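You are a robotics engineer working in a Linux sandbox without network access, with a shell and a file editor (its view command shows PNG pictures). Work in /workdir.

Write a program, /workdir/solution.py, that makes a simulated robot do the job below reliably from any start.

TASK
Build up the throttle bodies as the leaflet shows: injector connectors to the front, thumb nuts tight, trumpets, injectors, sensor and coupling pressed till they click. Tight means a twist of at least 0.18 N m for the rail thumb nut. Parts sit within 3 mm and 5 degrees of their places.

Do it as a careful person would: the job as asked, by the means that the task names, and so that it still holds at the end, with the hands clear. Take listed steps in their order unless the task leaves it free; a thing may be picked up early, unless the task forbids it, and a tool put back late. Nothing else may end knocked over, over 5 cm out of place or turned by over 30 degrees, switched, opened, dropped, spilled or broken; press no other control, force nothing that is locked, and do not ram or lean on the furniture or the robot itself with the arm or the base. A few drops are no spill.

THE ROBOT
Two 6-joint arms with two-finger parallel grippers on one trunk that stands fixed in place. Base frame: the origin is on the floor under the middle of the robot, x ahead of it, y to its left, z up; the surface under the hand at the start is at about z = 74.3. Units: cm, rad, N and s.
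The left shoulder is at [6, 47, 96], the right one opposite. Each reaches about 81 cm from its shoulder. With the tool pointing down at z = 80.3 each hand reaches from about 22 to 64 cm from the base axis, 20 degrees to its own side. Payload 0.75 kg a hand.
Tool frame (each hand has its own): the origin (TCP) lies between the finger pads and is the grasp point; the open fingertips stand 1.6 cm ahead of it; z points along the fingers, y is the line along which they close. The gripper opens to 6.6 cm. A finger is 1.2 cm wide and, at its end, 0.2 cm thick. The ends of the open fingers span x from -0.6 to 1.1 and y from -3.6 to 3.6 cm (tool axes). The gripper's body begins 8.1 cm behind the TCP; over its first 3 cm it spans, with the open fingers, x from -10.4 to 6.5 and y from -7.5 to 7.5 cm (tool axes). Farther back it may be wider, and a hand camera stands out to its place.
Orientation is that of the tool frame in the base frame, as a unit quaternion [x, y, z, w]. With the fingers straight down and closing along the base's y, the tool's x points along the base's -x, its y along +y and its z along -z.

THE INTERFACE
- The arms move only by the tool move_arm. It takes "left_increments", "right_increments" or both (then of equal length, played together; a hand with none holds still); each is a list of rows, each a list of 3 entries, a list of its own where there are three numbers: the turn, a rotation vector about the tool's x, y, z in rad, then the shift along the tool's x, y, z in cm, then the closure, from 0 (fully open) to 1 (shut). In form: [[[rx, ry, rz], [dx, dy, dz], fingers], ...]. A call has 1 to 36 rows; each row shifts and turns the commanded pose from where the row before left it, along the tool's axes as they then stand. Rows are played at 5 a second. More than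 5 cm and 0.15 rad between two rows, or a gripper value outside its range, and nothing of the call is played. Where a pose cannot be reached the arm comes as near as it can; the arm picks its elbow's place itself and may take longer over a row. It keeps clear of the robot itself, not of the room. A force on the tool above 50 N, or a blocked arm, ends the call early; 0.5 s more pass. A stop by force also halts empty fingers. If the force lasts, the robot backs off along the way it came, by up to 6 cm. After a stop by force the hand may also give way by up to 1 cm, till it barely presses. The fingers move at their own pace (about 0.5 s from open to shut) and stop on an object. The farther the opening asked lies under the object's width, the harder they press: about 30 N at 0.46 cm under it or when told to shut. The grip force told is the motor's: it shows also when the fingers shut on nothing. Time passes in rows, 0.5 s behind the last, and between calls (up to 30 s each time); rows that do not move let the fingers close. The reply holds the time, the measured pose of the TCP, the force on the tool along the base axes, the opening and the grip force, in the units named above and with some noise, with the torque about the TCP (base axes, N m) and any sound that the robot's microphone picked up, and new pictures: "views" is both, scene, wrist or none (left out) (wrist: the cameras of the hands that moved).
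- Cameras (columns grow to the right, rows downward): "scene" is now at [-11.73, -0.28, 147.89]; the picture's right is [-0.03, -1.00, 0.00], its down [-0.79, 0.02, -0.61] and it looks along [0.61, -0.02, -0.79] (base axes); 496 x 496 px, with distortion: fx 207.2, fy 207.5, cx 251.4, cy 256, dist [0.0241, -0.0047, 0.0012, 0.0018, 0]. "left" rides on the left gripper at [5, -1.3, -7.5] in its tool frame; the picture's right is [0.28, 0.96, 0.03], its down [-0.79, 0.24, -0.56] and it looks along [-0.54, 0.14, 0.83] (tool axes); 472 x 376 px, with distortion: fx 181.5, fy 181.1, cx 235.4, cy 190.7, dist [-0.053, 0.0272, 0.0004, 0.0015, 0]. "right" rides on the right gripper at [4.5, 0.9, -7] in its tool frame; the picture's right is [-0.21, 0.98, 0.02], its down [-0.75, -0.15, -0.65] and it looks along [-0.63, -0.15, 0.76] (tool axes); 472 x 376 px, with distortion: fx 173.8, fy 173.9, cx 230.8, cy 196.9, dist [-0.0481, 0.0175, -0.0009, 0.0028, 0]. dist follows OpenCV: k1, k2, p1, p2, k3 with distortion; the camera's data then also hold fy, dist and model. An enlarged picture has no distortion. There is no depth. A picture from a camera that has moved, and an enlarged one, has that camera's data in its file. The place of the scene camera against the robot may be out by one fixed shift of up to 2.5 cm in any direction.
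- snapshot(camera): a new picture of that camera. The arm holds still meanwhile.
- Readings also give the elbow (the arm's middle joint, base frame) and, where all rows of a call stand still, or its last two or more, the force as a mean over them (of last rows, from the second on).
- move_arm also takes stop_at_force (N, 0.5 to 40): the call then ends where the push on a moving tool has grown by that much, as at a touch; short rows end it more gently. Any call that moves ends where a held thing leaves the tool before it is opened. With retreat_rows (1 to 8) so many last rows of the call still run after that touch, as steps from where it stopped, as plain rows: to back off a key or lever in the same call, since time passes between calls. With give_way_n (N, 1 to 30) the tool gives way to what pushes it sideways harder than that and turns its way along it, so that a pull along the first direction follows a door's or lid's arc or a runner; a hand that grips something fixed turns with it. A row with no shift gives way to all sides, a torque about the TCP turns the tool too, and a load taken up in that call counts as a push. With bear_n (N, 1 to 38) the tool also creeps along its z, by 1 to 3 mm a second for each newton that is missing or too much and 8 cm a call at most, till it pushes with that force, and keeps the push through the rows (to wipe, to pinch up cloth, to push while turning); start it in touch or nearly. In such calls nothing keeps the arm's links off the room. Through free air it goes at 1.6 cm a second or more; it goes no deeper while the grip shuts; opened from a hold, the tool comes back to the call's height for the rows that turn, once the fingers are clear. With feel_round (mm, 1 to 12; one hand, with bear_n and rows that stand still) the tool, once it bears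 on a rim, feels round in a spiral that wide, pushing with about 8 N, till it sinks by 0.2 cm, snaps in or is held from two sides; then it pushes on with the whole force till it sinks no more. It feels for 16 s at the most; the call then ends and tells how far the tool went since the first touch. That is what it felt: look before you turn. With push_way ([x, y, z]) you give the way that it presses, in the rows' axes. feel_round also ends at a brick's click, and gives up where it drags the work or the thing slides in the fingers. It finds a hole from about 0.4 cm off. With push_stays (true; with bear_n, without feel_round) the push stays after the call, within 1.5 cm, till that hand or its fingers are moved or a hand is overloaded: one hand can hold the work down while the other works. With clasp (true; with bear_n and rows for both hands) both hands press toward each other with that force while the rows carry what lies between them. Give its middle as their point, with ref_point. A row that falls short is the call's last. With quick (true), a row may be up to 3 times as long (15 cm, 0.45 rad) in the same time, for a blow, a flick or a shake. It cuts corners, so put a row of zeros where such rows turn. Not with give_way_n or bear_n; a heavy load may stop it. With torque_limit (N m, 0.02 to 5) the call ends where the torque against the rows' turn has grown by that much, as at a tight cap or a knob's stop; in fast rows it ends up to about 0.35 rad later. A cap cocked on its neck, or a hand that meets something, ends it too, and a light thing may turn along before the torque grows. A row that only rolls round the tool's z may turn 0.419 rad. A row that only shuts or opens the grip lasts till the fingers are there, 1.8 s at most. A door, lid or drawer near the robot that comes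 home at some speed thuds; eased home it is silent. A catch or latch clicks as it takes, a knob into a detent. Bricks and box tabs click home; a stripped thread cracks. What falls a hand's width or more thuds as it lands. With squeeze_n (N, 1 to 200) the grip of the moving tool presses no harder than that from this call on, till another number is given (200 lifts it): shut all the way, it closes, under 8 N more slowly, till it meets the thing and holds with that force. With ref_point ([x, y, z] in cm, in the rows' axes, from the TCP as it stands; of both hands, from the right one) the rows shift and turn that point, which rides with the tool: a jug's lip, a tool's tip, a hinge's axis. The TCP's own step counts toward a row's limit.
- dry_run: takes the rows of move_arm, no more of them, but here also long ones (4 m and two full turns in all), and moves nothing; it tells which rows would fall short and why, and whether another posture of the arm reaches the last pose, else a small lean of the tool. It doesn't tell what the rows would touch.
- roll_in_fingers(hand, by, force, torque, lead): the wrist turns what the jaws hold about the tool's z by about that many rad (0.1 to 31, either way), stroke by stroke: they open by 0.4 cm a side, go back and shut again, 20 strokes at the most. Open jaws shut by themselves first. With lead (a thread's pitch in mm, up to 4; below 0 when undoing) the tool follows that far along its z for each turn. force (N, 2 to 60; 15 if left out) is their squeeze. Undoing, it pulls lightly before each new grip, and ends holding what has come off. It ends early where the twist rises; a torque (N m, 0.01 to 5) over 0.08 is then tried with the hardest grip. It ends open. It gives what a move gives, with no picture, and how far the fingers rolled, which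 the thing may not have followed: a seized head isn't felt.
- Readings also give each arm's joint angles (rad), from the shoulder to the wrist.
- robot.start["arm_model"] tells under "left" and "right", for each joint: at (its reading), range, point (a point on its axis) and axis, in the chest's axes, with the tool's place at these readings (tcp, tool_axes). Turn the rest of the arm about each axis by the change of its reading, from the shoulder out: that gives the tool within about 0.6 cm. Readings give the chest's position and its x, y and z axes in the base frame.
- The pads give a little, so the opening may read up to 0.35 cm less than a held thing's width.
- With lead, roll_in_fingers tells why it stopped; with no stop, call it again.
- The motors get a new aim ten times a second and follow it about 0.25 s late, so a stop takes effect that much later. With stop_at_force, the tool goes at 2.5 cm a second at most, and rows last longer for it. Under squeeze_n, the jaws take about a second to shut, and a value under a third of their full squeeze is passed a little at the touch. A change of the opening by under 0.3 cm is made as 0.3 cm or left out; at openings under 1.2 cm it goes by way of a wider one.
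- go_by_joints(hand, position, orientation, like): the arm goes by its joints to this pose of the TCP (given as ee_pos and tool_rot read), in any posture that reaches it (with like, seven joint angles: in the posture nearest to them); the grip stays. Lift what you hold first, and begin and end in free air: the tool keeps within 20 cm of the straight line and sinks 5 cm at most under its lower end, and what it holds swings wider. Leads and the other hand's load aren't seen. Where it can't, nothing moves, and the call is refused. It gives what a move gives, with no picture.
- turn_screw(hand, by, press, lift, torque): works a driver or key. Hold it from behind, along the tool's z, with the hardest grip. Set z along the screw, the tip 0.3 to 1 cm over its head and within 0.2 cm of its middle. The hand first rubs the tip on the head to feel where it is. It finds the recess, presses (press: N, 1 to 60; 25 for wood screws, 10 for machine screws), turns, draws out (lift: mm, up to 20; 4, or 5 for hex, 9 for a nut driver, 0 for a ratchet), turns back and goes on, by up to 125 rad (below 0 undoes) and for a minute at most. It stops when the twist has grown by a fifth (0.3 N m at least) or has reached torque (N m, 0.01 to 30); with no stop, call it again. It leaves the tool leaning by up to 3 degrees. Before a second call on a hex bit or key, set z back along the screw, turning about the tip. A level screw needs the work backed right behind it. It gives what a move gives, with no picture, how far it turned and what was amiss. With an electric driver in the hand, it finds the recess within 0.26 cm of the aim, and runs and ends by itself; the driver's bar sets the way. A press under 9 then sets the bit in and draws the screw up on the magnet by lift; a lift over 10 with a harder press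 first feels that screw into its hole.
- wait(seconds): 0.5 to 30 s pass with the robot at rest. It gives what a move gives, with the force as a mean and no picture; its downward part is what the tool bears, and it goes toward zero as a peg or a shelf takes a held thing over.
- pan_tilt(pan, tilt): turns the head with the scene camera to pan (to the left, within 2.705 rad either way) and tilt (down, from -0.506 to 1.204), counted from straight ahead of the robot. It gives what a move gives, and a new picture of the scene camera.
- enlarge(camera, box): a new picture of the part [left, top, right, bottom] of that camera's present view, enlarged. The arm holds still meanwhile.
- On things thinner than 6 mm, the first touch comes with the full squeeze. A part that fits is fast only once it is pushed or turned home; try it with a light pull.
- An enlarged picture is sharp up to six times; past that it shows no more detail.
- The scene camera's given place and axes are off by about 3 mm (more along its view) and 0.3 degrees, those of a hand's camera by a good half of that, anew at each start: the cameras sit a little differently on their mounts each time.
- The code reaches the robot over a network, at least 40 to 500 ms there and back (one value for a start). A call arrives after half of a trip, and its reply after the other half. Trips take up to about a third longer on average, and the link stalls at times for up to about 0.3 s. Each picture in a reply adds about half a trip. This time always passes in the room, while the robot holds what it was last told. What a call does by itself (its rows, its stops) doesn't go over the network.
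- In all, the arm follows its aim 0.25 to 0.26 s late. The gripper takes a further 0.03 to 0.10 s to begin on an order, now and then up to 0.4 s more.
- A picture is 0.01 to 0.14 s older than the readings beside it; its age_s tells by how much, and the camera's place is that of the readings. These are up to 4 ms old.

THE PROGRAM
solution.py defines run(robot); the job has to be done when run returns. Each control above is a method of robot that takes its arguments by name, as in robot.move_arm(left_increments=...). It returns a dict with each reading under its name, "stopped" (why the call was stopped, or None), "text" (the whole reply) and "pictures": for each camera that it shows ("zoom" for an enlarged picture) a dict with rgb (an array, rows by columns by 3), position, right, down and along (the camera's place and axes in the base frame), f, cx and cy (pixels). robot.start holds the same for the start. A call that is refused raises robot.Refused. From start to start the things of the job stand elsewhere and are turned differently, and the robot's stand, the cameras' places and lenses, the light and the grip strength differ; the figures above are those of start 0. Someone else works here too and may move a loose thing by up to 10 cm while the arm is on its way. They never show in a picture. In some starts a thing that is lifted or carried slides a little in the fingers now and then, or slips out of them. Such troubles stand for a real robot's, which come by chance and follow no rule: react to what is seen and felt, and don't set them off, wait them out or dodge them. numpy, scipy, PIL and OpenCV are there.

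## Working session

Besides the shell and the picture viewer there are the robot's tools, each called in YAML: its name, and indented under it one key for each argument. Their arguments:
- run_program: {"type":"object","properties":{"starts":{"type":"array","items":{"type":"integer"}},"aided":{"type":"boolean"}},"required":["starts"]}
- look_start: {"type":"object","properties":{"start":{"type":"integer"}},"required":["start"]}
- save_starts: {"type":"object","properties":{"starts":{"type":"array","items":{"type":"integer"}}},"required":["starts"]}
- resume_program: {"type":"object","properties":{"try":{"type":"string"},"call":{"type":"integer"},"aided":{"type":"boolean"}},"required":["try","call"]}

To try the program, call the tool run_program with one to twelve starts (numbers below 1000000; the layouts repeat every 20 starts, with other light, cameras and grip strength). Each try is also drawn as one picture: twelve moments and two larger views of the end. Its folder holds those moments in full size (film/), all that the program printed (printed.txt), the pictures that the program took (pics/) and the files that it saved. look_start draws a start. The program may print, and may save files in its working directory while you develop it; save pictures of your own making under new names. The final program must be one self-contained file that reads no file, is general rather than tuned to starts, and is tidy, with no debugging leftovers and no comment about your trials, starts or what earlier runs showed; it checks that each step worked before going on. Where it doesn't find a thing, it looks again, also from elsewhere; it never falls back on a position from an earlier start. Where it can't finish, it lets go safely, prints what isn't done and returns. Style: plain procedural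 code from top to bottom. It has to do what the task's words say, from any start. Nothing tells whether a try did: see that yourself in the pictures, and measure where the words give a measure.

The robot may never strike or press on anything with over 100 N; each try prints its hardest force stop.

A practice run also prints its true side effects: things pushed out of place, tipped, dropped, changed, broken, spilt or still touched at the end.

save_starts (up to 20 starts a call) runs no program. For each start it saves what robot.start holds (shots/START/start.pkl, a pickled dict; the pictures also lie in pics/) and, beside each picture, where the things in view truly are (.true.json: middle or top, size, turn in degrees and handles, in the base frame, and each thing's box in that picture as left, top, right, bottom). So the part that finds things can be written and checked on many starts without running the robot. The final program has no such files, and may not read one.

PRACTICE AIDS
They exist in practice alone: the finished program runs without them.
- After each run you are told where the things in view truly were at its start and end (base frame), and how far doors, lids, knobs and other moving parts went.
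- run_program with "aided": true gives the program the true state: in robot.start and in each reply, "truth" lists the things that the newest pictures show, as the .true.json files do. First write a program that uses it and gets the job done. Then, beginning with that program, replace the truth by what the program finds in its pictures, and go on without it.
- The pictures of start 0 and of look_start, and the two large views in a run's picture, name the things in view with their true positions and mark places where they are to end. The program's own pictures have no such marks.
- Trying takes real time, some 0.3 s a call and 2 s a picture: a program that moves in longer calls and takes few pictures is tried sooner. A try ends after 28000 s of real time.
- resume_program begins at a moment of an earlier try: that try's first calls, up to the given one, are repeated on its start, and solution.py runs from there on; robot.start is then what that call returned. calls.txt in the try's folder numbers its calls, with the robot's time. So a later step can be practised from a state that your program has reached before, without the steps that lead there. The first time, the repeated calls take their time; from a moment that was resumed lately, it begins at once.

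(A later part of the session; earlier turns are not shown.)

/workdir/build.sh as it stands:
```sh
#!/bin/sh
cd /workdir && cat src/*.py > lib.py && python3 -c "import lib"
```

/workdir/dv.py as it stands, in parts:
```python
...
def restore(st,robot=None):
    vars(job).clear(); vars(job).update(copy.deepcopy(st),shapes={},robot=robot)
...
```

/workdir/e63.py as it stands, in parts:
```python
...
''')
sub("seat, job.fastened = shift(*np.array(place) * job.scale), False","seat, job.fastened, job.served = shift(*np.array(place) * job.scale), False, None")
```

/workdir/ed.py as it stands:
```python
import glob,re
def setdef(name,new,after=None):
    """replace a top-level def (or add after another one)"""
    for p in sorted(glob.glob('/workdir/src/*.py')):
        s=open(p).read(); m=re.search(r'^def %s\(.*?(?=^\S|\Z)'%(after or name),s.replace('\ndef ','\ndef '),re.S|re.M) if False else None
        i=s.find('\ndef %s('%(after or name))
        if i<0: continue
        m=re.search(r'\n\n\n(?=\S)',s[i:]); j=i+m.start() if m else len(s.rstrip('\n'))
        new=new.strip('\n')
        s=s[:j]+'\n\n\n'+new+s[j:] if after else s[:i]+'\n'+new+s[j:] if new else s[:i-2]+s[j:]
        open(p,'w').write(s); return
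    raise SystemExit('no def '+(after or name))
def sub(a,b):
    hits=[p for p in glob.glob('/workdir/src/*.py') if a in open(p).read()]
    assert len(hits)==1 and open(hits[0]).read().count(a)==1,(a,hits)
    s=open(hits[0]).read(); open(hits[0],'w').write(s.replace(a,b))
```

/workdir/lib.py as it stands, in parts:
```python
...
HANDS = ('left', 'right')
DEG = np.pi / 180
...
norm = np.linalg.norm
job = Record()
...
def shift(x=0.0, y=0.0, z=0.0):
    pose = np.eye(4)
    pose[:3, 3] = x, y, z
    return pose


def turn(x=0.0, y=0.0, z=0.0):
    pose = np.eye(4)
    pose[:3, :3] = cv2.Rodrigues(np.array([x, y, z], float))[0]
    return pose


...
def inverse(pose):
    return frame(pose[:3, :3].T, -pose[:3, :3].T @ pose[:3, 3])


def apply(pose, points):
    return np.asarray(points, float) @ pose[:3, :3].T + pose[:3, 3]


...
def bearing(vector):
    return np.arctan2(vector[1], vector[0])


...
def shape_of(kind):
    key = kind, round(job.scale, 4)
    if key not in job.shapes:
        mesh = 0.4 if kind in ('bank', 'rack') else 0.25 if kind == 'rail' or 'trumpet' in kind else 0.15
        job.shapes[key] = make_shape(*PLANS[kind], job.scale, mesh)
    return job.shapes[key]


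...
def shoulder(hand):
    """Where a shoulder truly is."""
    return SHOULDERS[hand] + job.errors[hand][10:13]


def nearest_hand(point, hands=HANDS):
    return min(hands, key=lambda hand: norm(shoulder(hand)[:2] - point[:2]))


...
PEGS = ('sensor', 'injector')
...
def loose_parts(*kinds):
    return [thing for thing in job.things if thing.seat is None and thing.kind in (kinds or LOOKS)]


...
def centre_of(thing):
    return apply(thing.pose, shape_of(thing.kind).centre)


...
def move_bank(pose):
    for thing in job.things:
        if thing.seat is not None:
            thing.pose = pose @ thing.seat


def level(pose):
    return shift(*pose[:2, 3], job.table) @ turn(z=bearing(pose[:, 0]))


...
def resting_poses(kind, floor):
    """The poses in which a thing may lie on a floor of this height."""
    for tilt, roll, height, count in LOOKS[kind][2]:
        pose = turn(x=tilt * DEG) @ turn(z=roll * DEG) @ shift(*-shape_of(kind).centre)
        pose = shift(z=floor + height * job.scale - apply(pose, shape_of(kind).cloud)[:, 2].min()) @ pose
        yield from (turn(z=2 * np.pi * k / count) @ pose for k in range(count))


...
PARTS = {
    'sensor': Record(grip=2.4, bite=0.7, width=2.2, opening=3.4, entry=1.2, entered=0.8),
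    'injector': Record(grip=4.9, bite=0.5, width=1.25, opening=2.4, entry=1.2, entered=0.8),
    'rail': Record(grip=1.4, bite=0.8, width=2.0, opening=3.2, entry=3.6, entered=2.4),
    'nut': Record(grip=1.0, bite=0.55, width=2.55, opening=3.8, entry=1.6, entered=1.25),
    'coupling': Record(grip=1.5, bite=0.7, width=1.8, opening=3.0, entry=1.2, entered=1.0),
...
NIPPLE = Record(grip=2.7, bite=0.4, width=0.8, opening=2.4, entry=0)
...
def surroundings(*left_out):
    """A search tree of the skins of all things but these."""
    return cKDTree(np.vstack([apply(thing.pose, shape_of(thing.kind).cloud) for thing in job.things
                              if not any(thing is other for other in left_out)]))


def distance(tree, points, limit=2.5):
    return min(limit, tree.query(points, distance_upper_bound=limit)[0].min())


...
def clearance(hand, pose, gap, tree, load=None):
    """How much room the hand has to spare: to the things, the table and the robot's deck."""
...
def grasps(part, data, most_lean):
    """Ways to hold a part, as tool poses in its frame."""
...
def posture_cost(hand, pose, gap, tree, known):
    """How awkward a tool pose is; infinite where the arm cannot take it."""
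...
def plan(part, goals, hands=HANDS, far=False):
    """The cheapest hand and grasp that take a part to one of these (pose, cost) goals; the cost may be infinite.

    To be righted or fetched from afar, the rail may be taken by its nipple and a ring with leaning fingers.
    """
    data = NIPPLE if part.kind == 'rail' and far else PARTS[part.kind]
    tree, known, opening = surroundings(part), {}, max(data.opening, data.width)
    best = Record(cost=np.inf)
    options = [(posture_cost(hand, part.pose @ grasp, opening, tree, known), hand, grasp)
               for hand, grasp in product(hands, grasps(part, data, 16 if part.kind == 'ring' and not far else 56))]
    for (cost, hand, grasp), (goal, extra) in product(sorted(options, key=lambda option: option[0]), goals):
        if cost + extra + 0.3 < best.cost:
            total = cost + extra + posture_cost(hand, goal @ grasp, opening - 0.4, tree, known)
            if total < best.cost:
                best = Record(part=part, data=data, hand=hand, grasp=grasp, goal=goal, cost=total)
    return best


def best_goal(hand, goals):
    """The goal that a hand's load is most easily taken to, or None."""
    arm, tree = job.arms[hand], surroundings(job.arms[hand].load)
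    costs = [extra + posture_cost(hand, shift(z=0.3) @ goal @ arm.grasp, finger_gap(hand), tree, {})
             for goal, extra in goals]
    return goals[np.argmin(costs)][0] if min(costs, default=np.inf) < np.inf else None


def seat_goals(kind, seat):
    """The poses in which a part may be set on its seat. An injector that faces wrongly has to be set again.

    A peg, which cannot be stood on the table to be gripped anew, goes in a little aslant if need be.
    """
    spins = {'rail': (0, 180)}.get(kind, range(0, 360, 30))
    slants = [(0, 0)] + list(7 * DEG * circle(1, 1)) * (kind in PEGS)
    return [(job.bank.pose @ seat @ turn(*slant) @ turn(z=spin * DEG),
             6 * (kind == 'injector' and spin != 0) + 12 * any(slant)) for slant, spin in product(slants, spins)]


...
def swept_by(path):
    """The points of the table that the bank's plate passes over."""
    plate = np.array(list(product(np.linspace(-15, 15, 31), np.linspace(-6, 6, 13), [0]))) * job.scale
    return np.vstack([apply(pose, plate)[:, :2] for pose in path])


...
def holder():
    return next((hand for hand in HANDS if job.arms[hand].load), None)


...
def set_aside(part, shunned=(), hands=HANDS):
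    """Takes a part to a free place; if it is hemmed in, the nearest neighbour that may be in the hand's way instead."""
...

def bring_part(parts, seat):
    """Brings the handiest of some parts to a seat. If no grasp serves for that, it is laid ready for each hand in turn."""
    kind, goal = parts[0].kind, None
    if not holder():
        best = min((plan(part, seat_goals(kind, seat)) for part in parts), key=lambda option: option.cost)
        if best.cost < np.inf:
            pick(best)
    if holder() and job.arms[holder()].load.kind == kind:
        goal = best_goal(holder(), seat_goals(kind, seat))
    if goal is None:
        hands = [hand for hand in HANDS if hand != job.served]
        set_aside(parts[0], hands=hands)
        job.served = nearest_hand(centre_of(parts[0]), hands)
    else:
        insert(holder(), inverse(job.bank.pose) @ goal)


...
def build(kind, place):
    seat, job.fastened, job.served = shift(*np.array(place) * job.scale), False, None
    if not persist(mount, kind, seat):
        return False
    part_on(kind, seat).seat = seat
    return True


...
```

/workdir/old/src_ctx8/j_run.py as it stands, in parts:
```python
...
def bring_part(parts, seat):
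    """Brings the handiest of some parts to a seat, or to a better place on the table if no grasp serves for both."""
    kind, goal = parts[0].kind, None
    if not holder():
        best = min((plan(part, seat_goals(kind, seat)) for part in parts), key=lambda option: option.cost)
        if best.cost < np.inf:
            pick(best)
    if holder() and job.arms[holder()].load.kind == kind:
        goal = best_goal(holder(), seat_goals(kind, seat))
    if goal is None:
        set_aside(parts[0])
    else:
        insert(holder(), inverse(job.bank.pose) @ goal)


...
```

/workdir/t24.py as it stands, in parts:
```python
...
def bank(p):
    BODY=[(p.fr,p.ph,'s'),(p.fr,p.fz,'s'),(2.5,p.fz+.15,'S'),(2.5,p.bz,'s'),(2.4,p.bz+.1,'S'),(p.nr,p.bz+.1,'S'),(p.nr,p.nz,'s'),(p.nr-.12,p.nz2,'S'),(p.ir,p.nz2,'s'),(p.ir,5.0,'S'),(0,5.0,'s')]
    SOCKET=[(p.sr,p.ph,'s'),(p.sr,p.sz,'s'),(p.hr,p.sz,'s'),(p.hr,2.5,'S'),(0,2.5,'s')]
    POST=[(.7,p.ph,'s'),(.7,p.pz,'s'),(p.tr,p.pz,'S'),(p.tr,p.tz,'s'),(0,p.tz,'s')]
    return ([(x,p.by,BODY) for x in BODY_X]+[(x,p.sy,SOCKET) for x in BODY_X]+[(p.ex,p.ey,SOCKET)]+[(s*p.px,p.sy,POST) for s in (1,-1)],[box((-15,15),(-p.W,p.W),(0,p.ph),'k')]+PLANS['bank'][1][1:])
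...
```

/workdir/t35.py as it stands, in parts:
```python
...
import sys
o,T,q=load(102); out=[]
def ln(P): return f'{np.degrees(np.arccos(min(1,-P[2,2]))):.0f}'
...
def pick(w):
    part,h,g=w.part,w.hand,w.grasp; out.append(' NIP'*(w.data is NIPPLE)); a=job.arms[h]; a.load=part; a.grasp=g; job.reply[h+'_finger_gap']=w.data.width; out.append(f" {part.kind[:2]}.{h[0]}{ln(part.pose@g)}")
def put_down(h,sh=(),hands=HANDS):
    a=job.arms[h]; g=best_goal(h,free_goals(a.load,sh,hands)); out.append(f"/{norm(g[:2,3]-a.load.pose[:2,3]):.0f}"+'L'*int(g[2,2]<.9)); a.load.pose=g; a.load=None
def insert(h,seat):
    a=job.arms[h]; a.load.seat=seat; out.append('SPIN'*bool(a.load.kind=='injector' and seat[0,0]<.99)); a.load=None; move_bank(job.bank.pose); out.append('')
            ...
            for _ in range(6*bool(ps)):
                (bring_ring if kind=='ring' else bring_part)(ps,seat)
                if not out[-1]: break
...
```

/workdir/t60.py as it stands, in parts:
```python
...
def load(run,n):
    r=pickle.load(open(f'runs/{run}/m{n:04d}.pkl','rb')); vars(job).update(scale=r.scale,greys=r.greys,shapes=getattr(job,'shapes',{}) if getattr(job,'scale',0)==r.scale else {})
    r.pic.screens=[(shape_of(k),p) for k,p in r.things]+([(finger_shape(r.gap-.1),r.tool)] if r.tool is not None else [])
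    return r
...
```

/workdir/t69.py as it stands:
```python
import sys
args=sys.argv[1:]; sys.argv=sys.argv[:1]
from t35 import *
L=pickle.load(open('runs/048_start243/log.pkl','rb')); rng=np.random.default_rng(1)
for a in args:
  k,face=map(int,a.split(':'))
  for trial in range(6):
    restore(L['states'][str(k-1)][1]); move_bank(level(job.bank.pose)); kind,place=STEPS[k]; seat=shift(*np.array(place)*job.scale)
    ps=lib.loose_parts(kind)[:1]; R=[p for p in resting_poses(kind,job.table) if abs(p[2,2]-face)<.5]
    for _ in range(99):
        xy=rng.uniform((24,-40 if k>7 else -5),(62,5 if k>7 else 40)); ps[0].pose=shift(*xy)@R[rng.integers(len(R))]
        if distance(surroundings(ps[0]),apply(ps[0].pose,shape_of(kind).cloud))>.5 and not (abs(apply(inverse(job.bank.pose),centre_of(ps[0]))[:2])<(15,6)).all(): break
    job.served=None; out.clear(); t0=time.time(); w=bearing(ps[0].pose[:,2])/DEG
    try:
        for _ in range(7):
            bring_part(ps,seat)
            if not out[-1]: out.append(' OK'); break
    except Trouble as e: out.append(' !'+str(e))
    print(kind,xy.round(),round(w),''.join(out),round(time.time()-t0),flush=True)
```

```bash
cd /workdir && cat > e64.py <<'E'
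from ed import *
sub("""        hands = [hand for hand in HANDS if hand != job.served]
        set_aside(parts[0], hands=hands)
        job.served = nearest_hand(centre_of(parts[0]), hands)
""","        set_aside(parts[0])\n")
sub("Brings the handiest of some parts to a seat. If no grasp serves for that, it is laid ready for each hand in turn.","Brings the handiest of some parts to a seat, or to a better place on the table if no grasp serves for both.")
sub("seat, job.fastened, job.served = shift(*np.array(place) * job.scale), False, None","seat, job.fastened = shift(*np.array(place) * job.scale), False")
sub("spins = {'rail': (0, 180)}.get(kind, range(0, 360, 30))","spins = range(0, 360, {'rail': 180, 'injector': 10}.get(kind, 30))")
E
python3 e64.py && ./build.sh; python3 t69.py 3:0 2>&1 | cut -c1-170
```

```text
injector [43. 38.] -66  in.l32/5L in.l40/0L in.l40/0L in.l40/0L in.l40/0L in.l40/0L in.l40/0L 17
injector [60.  9.] 6  in.l40/33L in.l40/1L in.l40/0L in.l40/0L in.l40/0L in.l40/0L in.l40/0L 18
injector [45. -4.] -162  in.r0/7L in.r48 OK 5
injector [53. 19.] 138  in.l0/5L in.l40/0L in.l40/0L in.l40/0L in.l40/0L in.l40/0L in.l40/0L 18
injector [54.  9.] 138  in.l8/10L in.l40/0L in.l40/0L in.l40/0L in.l40/0L in.l40/0L in.l40/0L 18
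injector [41.  1.] 174  in.l8/3L in.l40/1L in.l40/0L in.l40/0L in.l40/0L in.l40/0L in.l40/0L 18
```

```bash
cd /workdir && cat > e65.py <<'E'
from ed import *
sub("spins = range(0, 360, {'rail': 180, 'injector': 10}.get(kind, 30))","spins = range(0, 360, 180 if kind == 'rail' else 30)")
setdef('bring_part','''
def bring_part(parts, seat):
    """Brings the handiest of some parts to a seat; if no grasp serves for that, nearer to a hand that could fit it."""
    part, goals, goal = parts[0], seat_goals(parts[0].kind, seat), None
    if not holder():
        best = min((plan(some, goals) for some in parts), key=lambda option: option.cost)
        if best.cost < np.inf:
            pick(best)
    if holder() and job.arms[holder()].load.kind == part.kind:
        goal = best_goal(holder(), goals)
    if goal is None:
        set_aside(part, hands=fitting_hands(part, goals) or HANDS)
    else:
        insert(holder(), inverse(job.bank.pose) @ goal)
''')
setdef('fitting_hands','''
def fitting_hands(part, goals):
    """The hands that could take a part to one of some goals, if it lay ready for them."""
    data, tree = PARTS[part.kind], surroundings(part)
    poses = [goal @ grasp for (goal, _), grasp in product(goals, grasps(part, data, 48))]
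    return [hand for hand in HANDS if any(posture_cost(hand, pose, data.opening, tree, {}) < np.inf for pose in poses)]
''',after='best_goal')
sub("""            total = cost + extra + posture_cost(hand, goal @ grasp, opening - 0.4, tree, known)""","""            total = cost + extra + posture_cost(hand, goal @ grasp, opening - 0.4, tree, known)""")
E
python3 e65.py && ./build.sh; sed -i 's/g=best_goal(h,free_goals(a.load,sh,hands)); out/G=free_goals(a.load,sh,hands); g=best_goal(h,G); g=LASTG[0] if g is None else g; out/; s/^    part,h,g=w.part/    LASTG[:]=[w.goal]; part,h,g=w.part/; s/^o,T,q=load(102); out=\[\]/o,T,q=load(102); out=[]; LASTG=[]/' t35.py; python3 t69.py 3:0 2>&1 | cut -c1-170
```

```text
injector [43. 38.] -66  in.l32/5L in.l40/0L in.l40/0L in.l40/0L in.l40/0L in.l40/0L in.l40/0L 15
injector [60.  9.] 6  in.l40/33L in.l40/1L in.l40/0L in.l40/0L in.l40/0L in.l40/0L in.l40/0L 17
injector [45. -4.] -162  in.r0/7L in.r48 OK 4
injector [53. 19.] 138  in.l0/5L in.l40/0L in.l40/0L in.l40/0L in.l40/0L in.l40/0L in.l40/0L 16
injector [54.  9.] 138  in.l8/10L in.l40/0L in.l40/0L in.l40/0L in.l40/0L in.l40/0L in.l40/0L 17
injector [41.  1.] 174  in.l8/3L in.l40/1L in.l40/0L in.l40/0L in.l40/0L in.l40/0L in.l40/0L 17
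```

```bash
cd /workdir && cat > e66.py <<'E'
from ed import *
setdef('free_goals','''
def free_goals(part, shunned=(), hands=HANDS):
    """Free places on the table near a part and some hands: upright if that can be, else lying ready to be righted."""
    rests = [pose for pose in resting_poses(part.kind, job.table) if pose[2, 2] < 0.9 or part.kind not in PEGS]
    rests = [max(rests, key=lambda pose: pose[2, 2]), min(rests, key=lambda pose: abs(pose[2, 2]))]
    tree, place, goals = surroundings(part), centre_of(part)[:2], []
    data = NIPPLE if part.kind == 'rail' else PARTS[part.kind]
    ground, lane = cKDTree(tree.data[::3, :2]), cKDTree(np.vstack([swept_by([job.bank.pose]), *shunned]))
    for rest in rests[:1 if part.pose[2, 2] > 0.7 or part.kind in PEGS else 2]:
        lying, some = rest[2, 2] < 0.9, []
        if lying and abs(part.pose[2, 2]) < 0.7:
            rest = rest @ turn(z=bearing(rest[2]) - bearing(part.pose[2]))
        righting = sorted(grasps(Record(kind=part.kind, pose=rest), data, 48), key=lambda way: way[2, 2])[:2 * lying]
        for x, y, spin in product(range(27, 60, 4), range(-58, 59, 4), range(0, 360, 30)):
            pose, hand = shift(x, y) @ turn(z=spin * DEG) @ rest, nearest_hand((x, y), hands)
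            outline, span = apply(pose, shape_of(part.kind).cloud[::60])[:, :2], norm(shoulder(hand)[:2] - (x, y))
            if 28 < span < 63 and distance(ground, outline, 4) > 3.5 and distance(lane, outline, 6) > 5:
                cost = norm(place - (x, y)) / 30 + ((span - 43) / 20) ** 2
                cost += max(56, span, norm(shoulder(nearest_hand(place))[:2] - (x, y))) - 56
                cost += sum(4 + min(15, posture_cost(hand, pose @ way, data.opening, tree, {})) for way in righting)
                some.append((pose, cost))
        goals += sorted(some, key=lambda goal: goal[1])[:72]
    return goals
''')
E
python3 e66.py && ./build.sh; (python3 t69.py 3:0 7:0 > tmp/o1 2>&1 & python3 t69.py 4:0 12:0 > tmp/o2 2>&1; wait); cat tmp/o1 tmp/o2 | cut -c1-120
```

```text
injector [43. 38.] -66  in.l32/7L in.l40/0L in.l40/0L in.l40/0L in.l40/0L in.l40/0L in.l40/0L 12
injector [60.  9.] 6  in.l40/33L in.l40/1L in.l40/0L in.l40/0L in.l40/0L in.l40/0L in.l40/0L 14
injector [45. -4.] -162  in.r0/10L in.r48 OK 3
injector [53. 19.] 138  in.l0/12L in.l40/0L in.l40/0L in.l40/0L in.l40/0L in.l40/0L in.l40/0L 14
injector [54.  9.] 138  in.l8/13L in.l40/0L in.l40/0L in.l40/0L in.l40/0L in.l40/0L in.l40/0L 14
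injector [41.  1.] 174  in.l8/3L in.l40/0L in.l40/0L in.l40/0L in.l40/0L in.l40/0L in.l40/0L 14
coupling [53.  8.] 78  co.l40 OK 0
coupling [52. 19.] -126  co.l40 OK 0
coupling [30. 39.] 6  co.l0/14L co.l40 OK 5
coupling [44.  0.] 54  co.l40 OK 0
coupling [54. 23.] 126  co.l40 OK 0
coupling [59. -3.] 162  sh.r0/9 !no hand gets hold of the coupling 6
rail [43. 38.] -78  NIP ra.l48/1 ra.l0 OK 3
rail [60.  9.] -42  NIP ra.l32/30L NIP ra.l48/2 ra.l0 OK 5
rail [53. 19.] -156  NIP ra.l48/7 ra.l0 OK 3
rail [54.  9.] 24  NIP ra.l24/30L NIP ra.l48/2 ra.l0 OK 5
rail [53.  8.] 84  NIP ra.l48/7 ra.l0 OK 3
rail [52. 19.] -120  NIP ra.l48/3 ra.l0 OK 3
long trumpet [ 44. -35.] 54  lo.r13/4L lo.r43 OK 6
long trumpet [ 54. -12.] 126  sh.r0/4 !no hand gets hold of the long trumpet 6
long trumpet [ 59. -38.] 162  lo.r27 OK 0
long trumpet [ 41. -37.] 90  lo.r27 OK 0
long trumpet [48. -2.] -18  !no hand gets hold of the long trumpet 3
long trumpet [ 43. -17.] -102  lo.r43 OK 0
```

```bash
cd /workdir && cat > t70.py <<'E'
import sys; sys.argv=sys.argv[:1]
from t35 import *
L=pickle.load(open('runs/048_start243/log.pkl','rb'))
restore(L['states']['2'][1]); move_bank(level(job.bank.pose)); kind,place=STEPS[3]; seat=shift(*np.array(place)*job.scale)
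p=lib.loose_parts(kind)[0]; p.pose=shift(43,38)@list(resting_poses(kind,job.table))[30]
G=seat_goals(kind,seat); print(fitting_hands(p,G)); F=free_goals(p); print([round(c,1) for _,c in F[:5]]); p.pose=F[0][0]; tree=surroundings(p)
for g in list(grasps(p,PARTS[kind],56)):
    if g[2,2]<-.5: print(g[:3,2],posture_cost('left',p.pose@g,2.4,tree,{}),round(clearance('left',p.pose@g,2.4,tree),2),[sum(posture_cost(h,s@g,2.0,tree,{})<99 for s,_ in G) for h in HANDS])
E
python3 t70.py
```

```text
['left', 'right']
[np.float64(13.7), np.float64(13.8), np.float64(13.8), np.float64(13.8), np.float64(13.8)]
[-0.85  0.   -0.53] 1.3174946877293592 2.4 [np.int64(2), 0]
[-0.77  0.   -0.64] 1.7928589575764324 1.8 [np.int64(2), 0]
[-0.67  0.   -0.74] 3.900300600384659 0.57 [np.int64(3), np.int64(3)]
[-0.56  0.   -0.83] inf -0.88 [np.int64(12), np.int64(13)]
```

```bash
cd /workdir && ls && cat build.sh wrap.py && wc -l src/*.py && cat src/g_plan.py
```

```text
__pycache__
ba.py
build.sh
dabs.py
dev.py
dev2.py
dv.py
e1.py
e60.py
e61.py
e62.py
e63.py
e64.py
e65.py
e66.py
e8.py
ed.py
ent.py
exp.py
exp_insert.py
ins.py
kin.py
lib.py
models.py
mont.py
old
pics
pl.sh
pm.py
pr.sh
rec.py
ref.py
ringp.py
rl.py
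runs
shots
solution.py
src
start0
sv.py
t2.py
t20.py
t22.py
t23.py
t24.py
t25.py
t26.py
t30.py
t31.py
t32.py
t33.py
t34.py
t35.py
t36.py
t37.py
t38.py
t39.py
t40.py
t41.py
t42.py
t43.py
t44.py
t45.py
t46.py
t47.py
t48.py
t49.py
t50.py
t60.py
t61.py
t62.py
t63.py
t64.py
t65.py
t66.py
t67.py
t68.py
t69.py
t70.py
tmp
tr.sh
vis.py
vm.py
wrap.py
zp.py
#!/bin/sh
cd /workdir && cat src/*.py > lib.py && python3 -c "import lib"
import sys; sys.path.insert(0,'/workdir')
from dv import *
def run(robot): whole(robot)
   74 src/a_geometry.py
  150 src/b_shapes.py
  263 src/c_vision.py
  290 src/d_arms.py
  116 src/e_calibrate.py
  205 src/f_survey.py
  193 src/g_plan.py
  220 src/h_handle.py
  245 src/i_fit.py
  190 src/j_run.py
 1946 total
# ---------------------------------------------------------------- planning

# Per part: the height at which it is gripped; how far the fingertips reach past that; its width there; the opening
# that clears it; how far above its seat it first meets the bank; and below what height it has entered.
PARTS = {
    'sensor': Record(grip=2.4, bite=0.7, width=2.2, opening=3.4, entry=1.2, entered=0.8),
    'injector': Record(grip=4.9, bite=0.5, width=1.25, opening=2.4, entry=1.2, entered=0.8),
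    'rail': Record(grip=1.4, bite=0.8, width=2.0, opening=3.2, entry=3.6, entered=2.4),
    'nut': Record(grip=1.0, bite=0.55, width=2.55, opening=3.8, entry=1.6, entered=1.25),
    'coupling': Record(grip=1.5, bite=0.7, width=1.8, opening=3.0, entry=1.2, entered=1.0),
    'ring': Record(grip=0.4, bite=0.25, width=4.6, opening=0.9, entry=0, entered=0),
    'short trumpet': Record(grip=3.85, bite=1.0, width=5.5, opening=6.6, entry=1.0, entered=0.7),
    'long trumpet': Record(grip=6.05, bite=1.0, width=5.5, opening=6.6, entry=1.0, entered=0.7),
}
NIPPLE = Record(grip=2.7, bite=0.4, width=0.8, opening=2.4, entry=0)
NECK = 1.7


def hand_shape(gap):
    """The hand behind its fingers' ends, roughly."""
    key = 'hand', round(gap, 1)
    if key not in job.shapes:
        blocks = [box((-2.6, 2.8), (side * (gap / 2 + 0.3), side * (gap / 2 + 2.3)), (-8, -3), 'k') for side in (1, -1)]
        blocks += [box((-3, 3), (-7.5, 7.5), (-10, -8.1), 'k'), box((-10.4, -3), (-2.6, 2.6), (-12, -8.1), 'k'),
                   box((3.3, 7), (-3, 3), (-10, -6.8), 'k'), box((-3, 3), (-3, 3), (-23, -10), 'k')]
        job.shapes[key] = make_shape([], blocks, mesh=2.0)
    return job.shapes[key]


def surroundings(*left_out):
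    """A search tree of the skins of all things but these."""
    return cKDTree(np.vstack([apply(thing.pose, shape_of(thing.kind).cloud) for thing in job.things
                              if not any(thing is other for other in left_out)]))


def distance(tree, points, limit=2.5):
    return min(limit, tree.query(points, distance_upper_bound=limit)[0].min())


def deck_room(hand, points):
    """How far points keep from the robot's deck."""
    x, _, z = (points - shoulder(hand)).T
    return np.maximum(x - 13.5, z + 12).min()


def clearance(hand, pose, gap, tree, load=None):
    """How much room the hand has to spare: to the things, the table and the robot's deck."""
    fingers, body = apply(pose, finger_shape(round(gap, 1)).cloud[::5]), apply(pose, hand_shape(gap).cloud)
    if load is not None:
        fingers = np.vstack([fingers, apply(pose, load)])
    return min(distance(tree, fingers), distance(tree, body, 3.3) - 0.8, body[:, 2].min() - job.table - 0.6,
               deck_room(hand, np.vstack([fingers, body])) - 0.8)


def raised(hand, pose, height):
    """The pose so much higher, and drawn in if the arm would not reach that."""
    wrist = apply(pose, (0, 0, -HAND_LENGTH)) + height * UP - shoulder(hand)
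    excess = norm(wrist[:2]) - np.sqrt(max((STRETCH + 0.4) ** 2 - wrist[2] ** 2, 0))
    return shift(*-max(excess, 0) * unit(wrist[:2]), height) @ pose


def travel(hand, pose):
    """Takes the hand and its load to a pose: up, over whatever lies between, and down."""
    arm, start = job.arms[hand], tool_pose(hand)
    tree, gap = surroundings(arm.load), max(finger_gap(hand), OPEN * (1 - arm.closure))
    load = apply(inverse(arm.grasp), shape_of(arm.load.kind).cloud[::8]) if arm.load else None
    for top in pose[2, 3] + np.arange(2, 24, 2):
        rise, fall = ([joints_for(hand, raised(hand, end, height))
                       for height in np.linspace(0, max(top - end[2, 3], 0), int(max(top - end[2, 3], 0) / 2.5 + 1.9))]
                      for end in (start, pose))
        across = np.linspace(rise[-1], fall[-1], int(max(abs(fall[-1] - rise[-1]) * (24, 24, 16, 10, 10, 9))) + 2)
        if all(clearance(hand, true_pose(hand, joints, job.errors[hand]), gap, tree, load) > 2.3 for joints in across):
            break
    follow(hand, np.clip(rise[1:] + list(across) + fall[::-1], LOWEST - 0.1, HIGHEST + 0.02), pace=4.5)
    if arm.load:
        arm.load.pose = held_pose(hand)


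def park(hand):
    if norm(step_of(inverse(rest_pose(hand)) @ tool_pose(hand))[:3]) > 4:
        travel(hand, rest_pose(hand))


def grasps(part, data, most_lean):
    """Ways to hold a part, as tool poses in its frame."""
    up = part.pose[2, :3]
    if data is PARTS['rail']:
        turns = [shift(x=x * job.scale) @ turn(z=way) for x, way in product((-2.2, 2.2), (0, np.pi)) if up[2] > 0.7]
    elif abs(up[2]) < 0.7:
        turns = [turn(z=bearing(up)) @ turn(y=np.pi / 2) @ turn(z=way) for way in (0, np.pi)]
    else:
        turns = [turn(x=np.pi * (up[2] < 0)) @ turn(z=way * DEG) for way in range(0, 360, 15)]
    foot = apply(part.pose, shape_of(part.kind).cloud)[:, 2].min()
    tips = FINGERTIP + np.array(list(product((-0.5, 0.5), (-data.opening / 2, data.opening / 2), [0])))
    for axes, lean in product(turns, range(-16, most_lean + 1, 8)):
        grasp = shift(z=data.grip * job.scale) @ axes @ pointing(0, lean * DEG) @ shift(*(data.bite * UP - FINGERTIP))
        yield shift(*up * max(0, foot + 0.15 - apply(part.pose @ grasp, tips)[:, 2].min())) @ grasp


def posture_cost(hand, pose, gap, tree, known):
    """How awkward a tool pose is; infinite where the arm cannot take it."""
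    key = hand, gap, (pose.round(2) + 0.0).tobytes()
    if key not in known:
        known[key] = np.inf
        if pose[2, 2] < -0.45 and reachable(hand, pose) and reachable(hand, shift(z=3) @ pose):
            room = clearance(hand, pose, gap, tree)
            if room > 0.25:
                span = norm(apply(pose, (0, 0, -HAND_LENGTH)) - shoulder(hand))
                known[key] = (0.6 / min(room, 1.5) ** 2 + max(0, span - 55.5) ** 2 / 5 + 5.5 * (1 + pose[2, 2])
                              + (joints_for(hand, pose)[5] / 5) ** 2 + 0.15 * (pose[2, 0] > 0.05) + 8 * abs(pose[2, 1]))
    return known[key]


def plan(part, goals, hands=HANDS, far=False):
    """The cheapest hand and grasp that take a part to one of these (pose, cost) goals; the cost may be infinite.

    To be righted or fetched from afar, the rail may be taken by its nipple and a ring with leaning fingers.
    """
    data = NIPPLE if part.kind == 'rail' and far else PARTS[part.kind]
    tree, known, opening = surroundings(part), {}, max(data.opening, data.width)
    best = Record(cost=np.inf)
    options = [(posture_cost(hand, part.pose @ grasp, opening, tree, known), hand, grasp)
               for hand, grasp in product(hands, grasps(part, data, 16 if part.kind == 'ring' and not far else 56))]
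    for (cost, hand, grasp), (goal, extra) in product(sorted(options, key=lambda option: option[0]), goals):
        if cost + extra + 0.3 < best.cost:
            total = cost + extra + posture_cost(hand, goal @ grasp, opening - 0.4, tree, known)
            if total < best.cost:
                best = Record(part=part, data=data, hand=hand, grasp=grasp, goal=goal, cost=total)
    return best


def best_goal(hand, goals):
    """The goal that a hand's load is most easily taken to, or None."""
    arm, tree = job.arms[hand], surroundings(job.arms[hand].load)
    costs = [extra + posture_cost(hand, shift(z=0.3) @ goal @ arm.grasp, finger_gap(hand), tree, {})
             for goal, extra in goals]
    return goals[np.argmin(costs)][0] if min(costs, default=np.inf) < np.inf else None


def fitting_hands(part, goals):
    """The hands that could take a part to one of some goals, if it lay ready for them."""
    data, tree = PARTS[part.kind], surroundings(part)
    poses = [goal @ grasp for (goal, _), grasp in product(goals, grasps(part, data, 48))]
    return [hand for hand in HANDS if any(posture_cost(hand, pose, data.opening, tree, {}) < np.inf for pose in poses)]


def seat_goals(kind, seat):
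    """The poses in which a part may be set on its seat. An injector that faces wrongly has to be set again.

    A peg, which cannot be stood on the table to be gripped anew, goes in a little aslant if need be.
    """
    spins = range(0, 360, 180 if kind == 'rail' else 30)
    slants = [(0, 0)] + list(7 * DEG * circle(1, 1)) * (kind in PEGS)
    return [(job.bank.pose @ seat @ turn(*slant) @ turn(z=spin * DEG),
             6 * (kind == 'injector' and spin != 0) + 12 * any(slant)) for slant, spin in product(slants, spins)]


def free_goals(part, shunned=(), hands=HANDS):
    """Free places on the table near a part and some hands: upright if that can be, else lying ready to be righted."""
    rests = [pose for pose in resting_poses(part.kind, job.table) if pose[2, 2] < 0.9 or part.kind not in PEGS]
    rests = [max(rests, key=lambda pose: pose[2, 2]), min(rests, key=lambda pose: abs(pose[2, 2]))]
    tree, place, goals = surroundings(part), centre_of(part)[:2], []
    data = NIPPLE if part.kind == 'rail' else PARTS[part.kind]
    ground, lane = cKDTree(tree.data[::3, :2]), cKDTree(np.vstack([swept_by([job.bank.pose]), *shunned]))
    for rest in rests[:1 if part.pose[2, 2] > 0.7 or part.kind in PEGS else 2]:
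        lying, some = rest[2, 2] < 0.9, []
        if lying and abs(part.pose[2, 2]) < 0.7:
            rest = rest @ turn(z=bearing(rest[2]) - bearing(part.pose[2]))
        righting = sorted(grasps(Record(kind=part.kind, pose=rest), data, 48), key=lambda way: way[2, 2])[:2 * lying]
        for x, y, spin in product(range(27, 60, 4), range(-58, 59, 4), range(0, 360, 30)):
            pose, hand = shift(x, y) @ turn(z=spin * DEG) @ rest, nearest_hand((x, y), hands)
            outline, span = apply(pose, shape_of(part.kind).cloud[::60])[:, :2], norm(shoulder(hand)[:2] - (x, y))
            if 28 < span < 63 and distance(ground, outline, 4) > 3.5 and distance(lane, outline, 6) > 5:
                cost = norm(place - (x, y)) / 30 + ((span - 43) / 20) ** 2
                cost += max(56, span, norm(shoulder(nearest_hand(place))[:2] - (x, y))) - 56
                cost += sum(4 + min(15, posture_cost(hand, pose @ way, data.opening, tree, {})) for way in righting)
                some.append((pose, cost))
        goals += sorted(some, key=lambda goal: goal[1])[:72]
    return goals


def tow_goals(part):
    """The places a hand's breadth nearer to a shoulder to which a part has a free way over the table."""
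    tree, cloud, goals = surroundings(part), apply(part.pose, shape_of(part.kind).cloud[::20]), []
    line = (shoulder(nearest_hand(centre_of(part))) - centre_of(part))[:2]
    for way, length in product(circle(12, 3), (7, 12)):
        step = np.r_[length * way, 0]
        gain = norm(line) - norm(line - step[:2])
        if gain > 3 and all(distance(tree, cloud + k / 5 * step) > 0.4 * k for k in range(1, 6)):
            goals.append((shift(*step) @ part.pose, 3 - gain / 4))
    return goals
```

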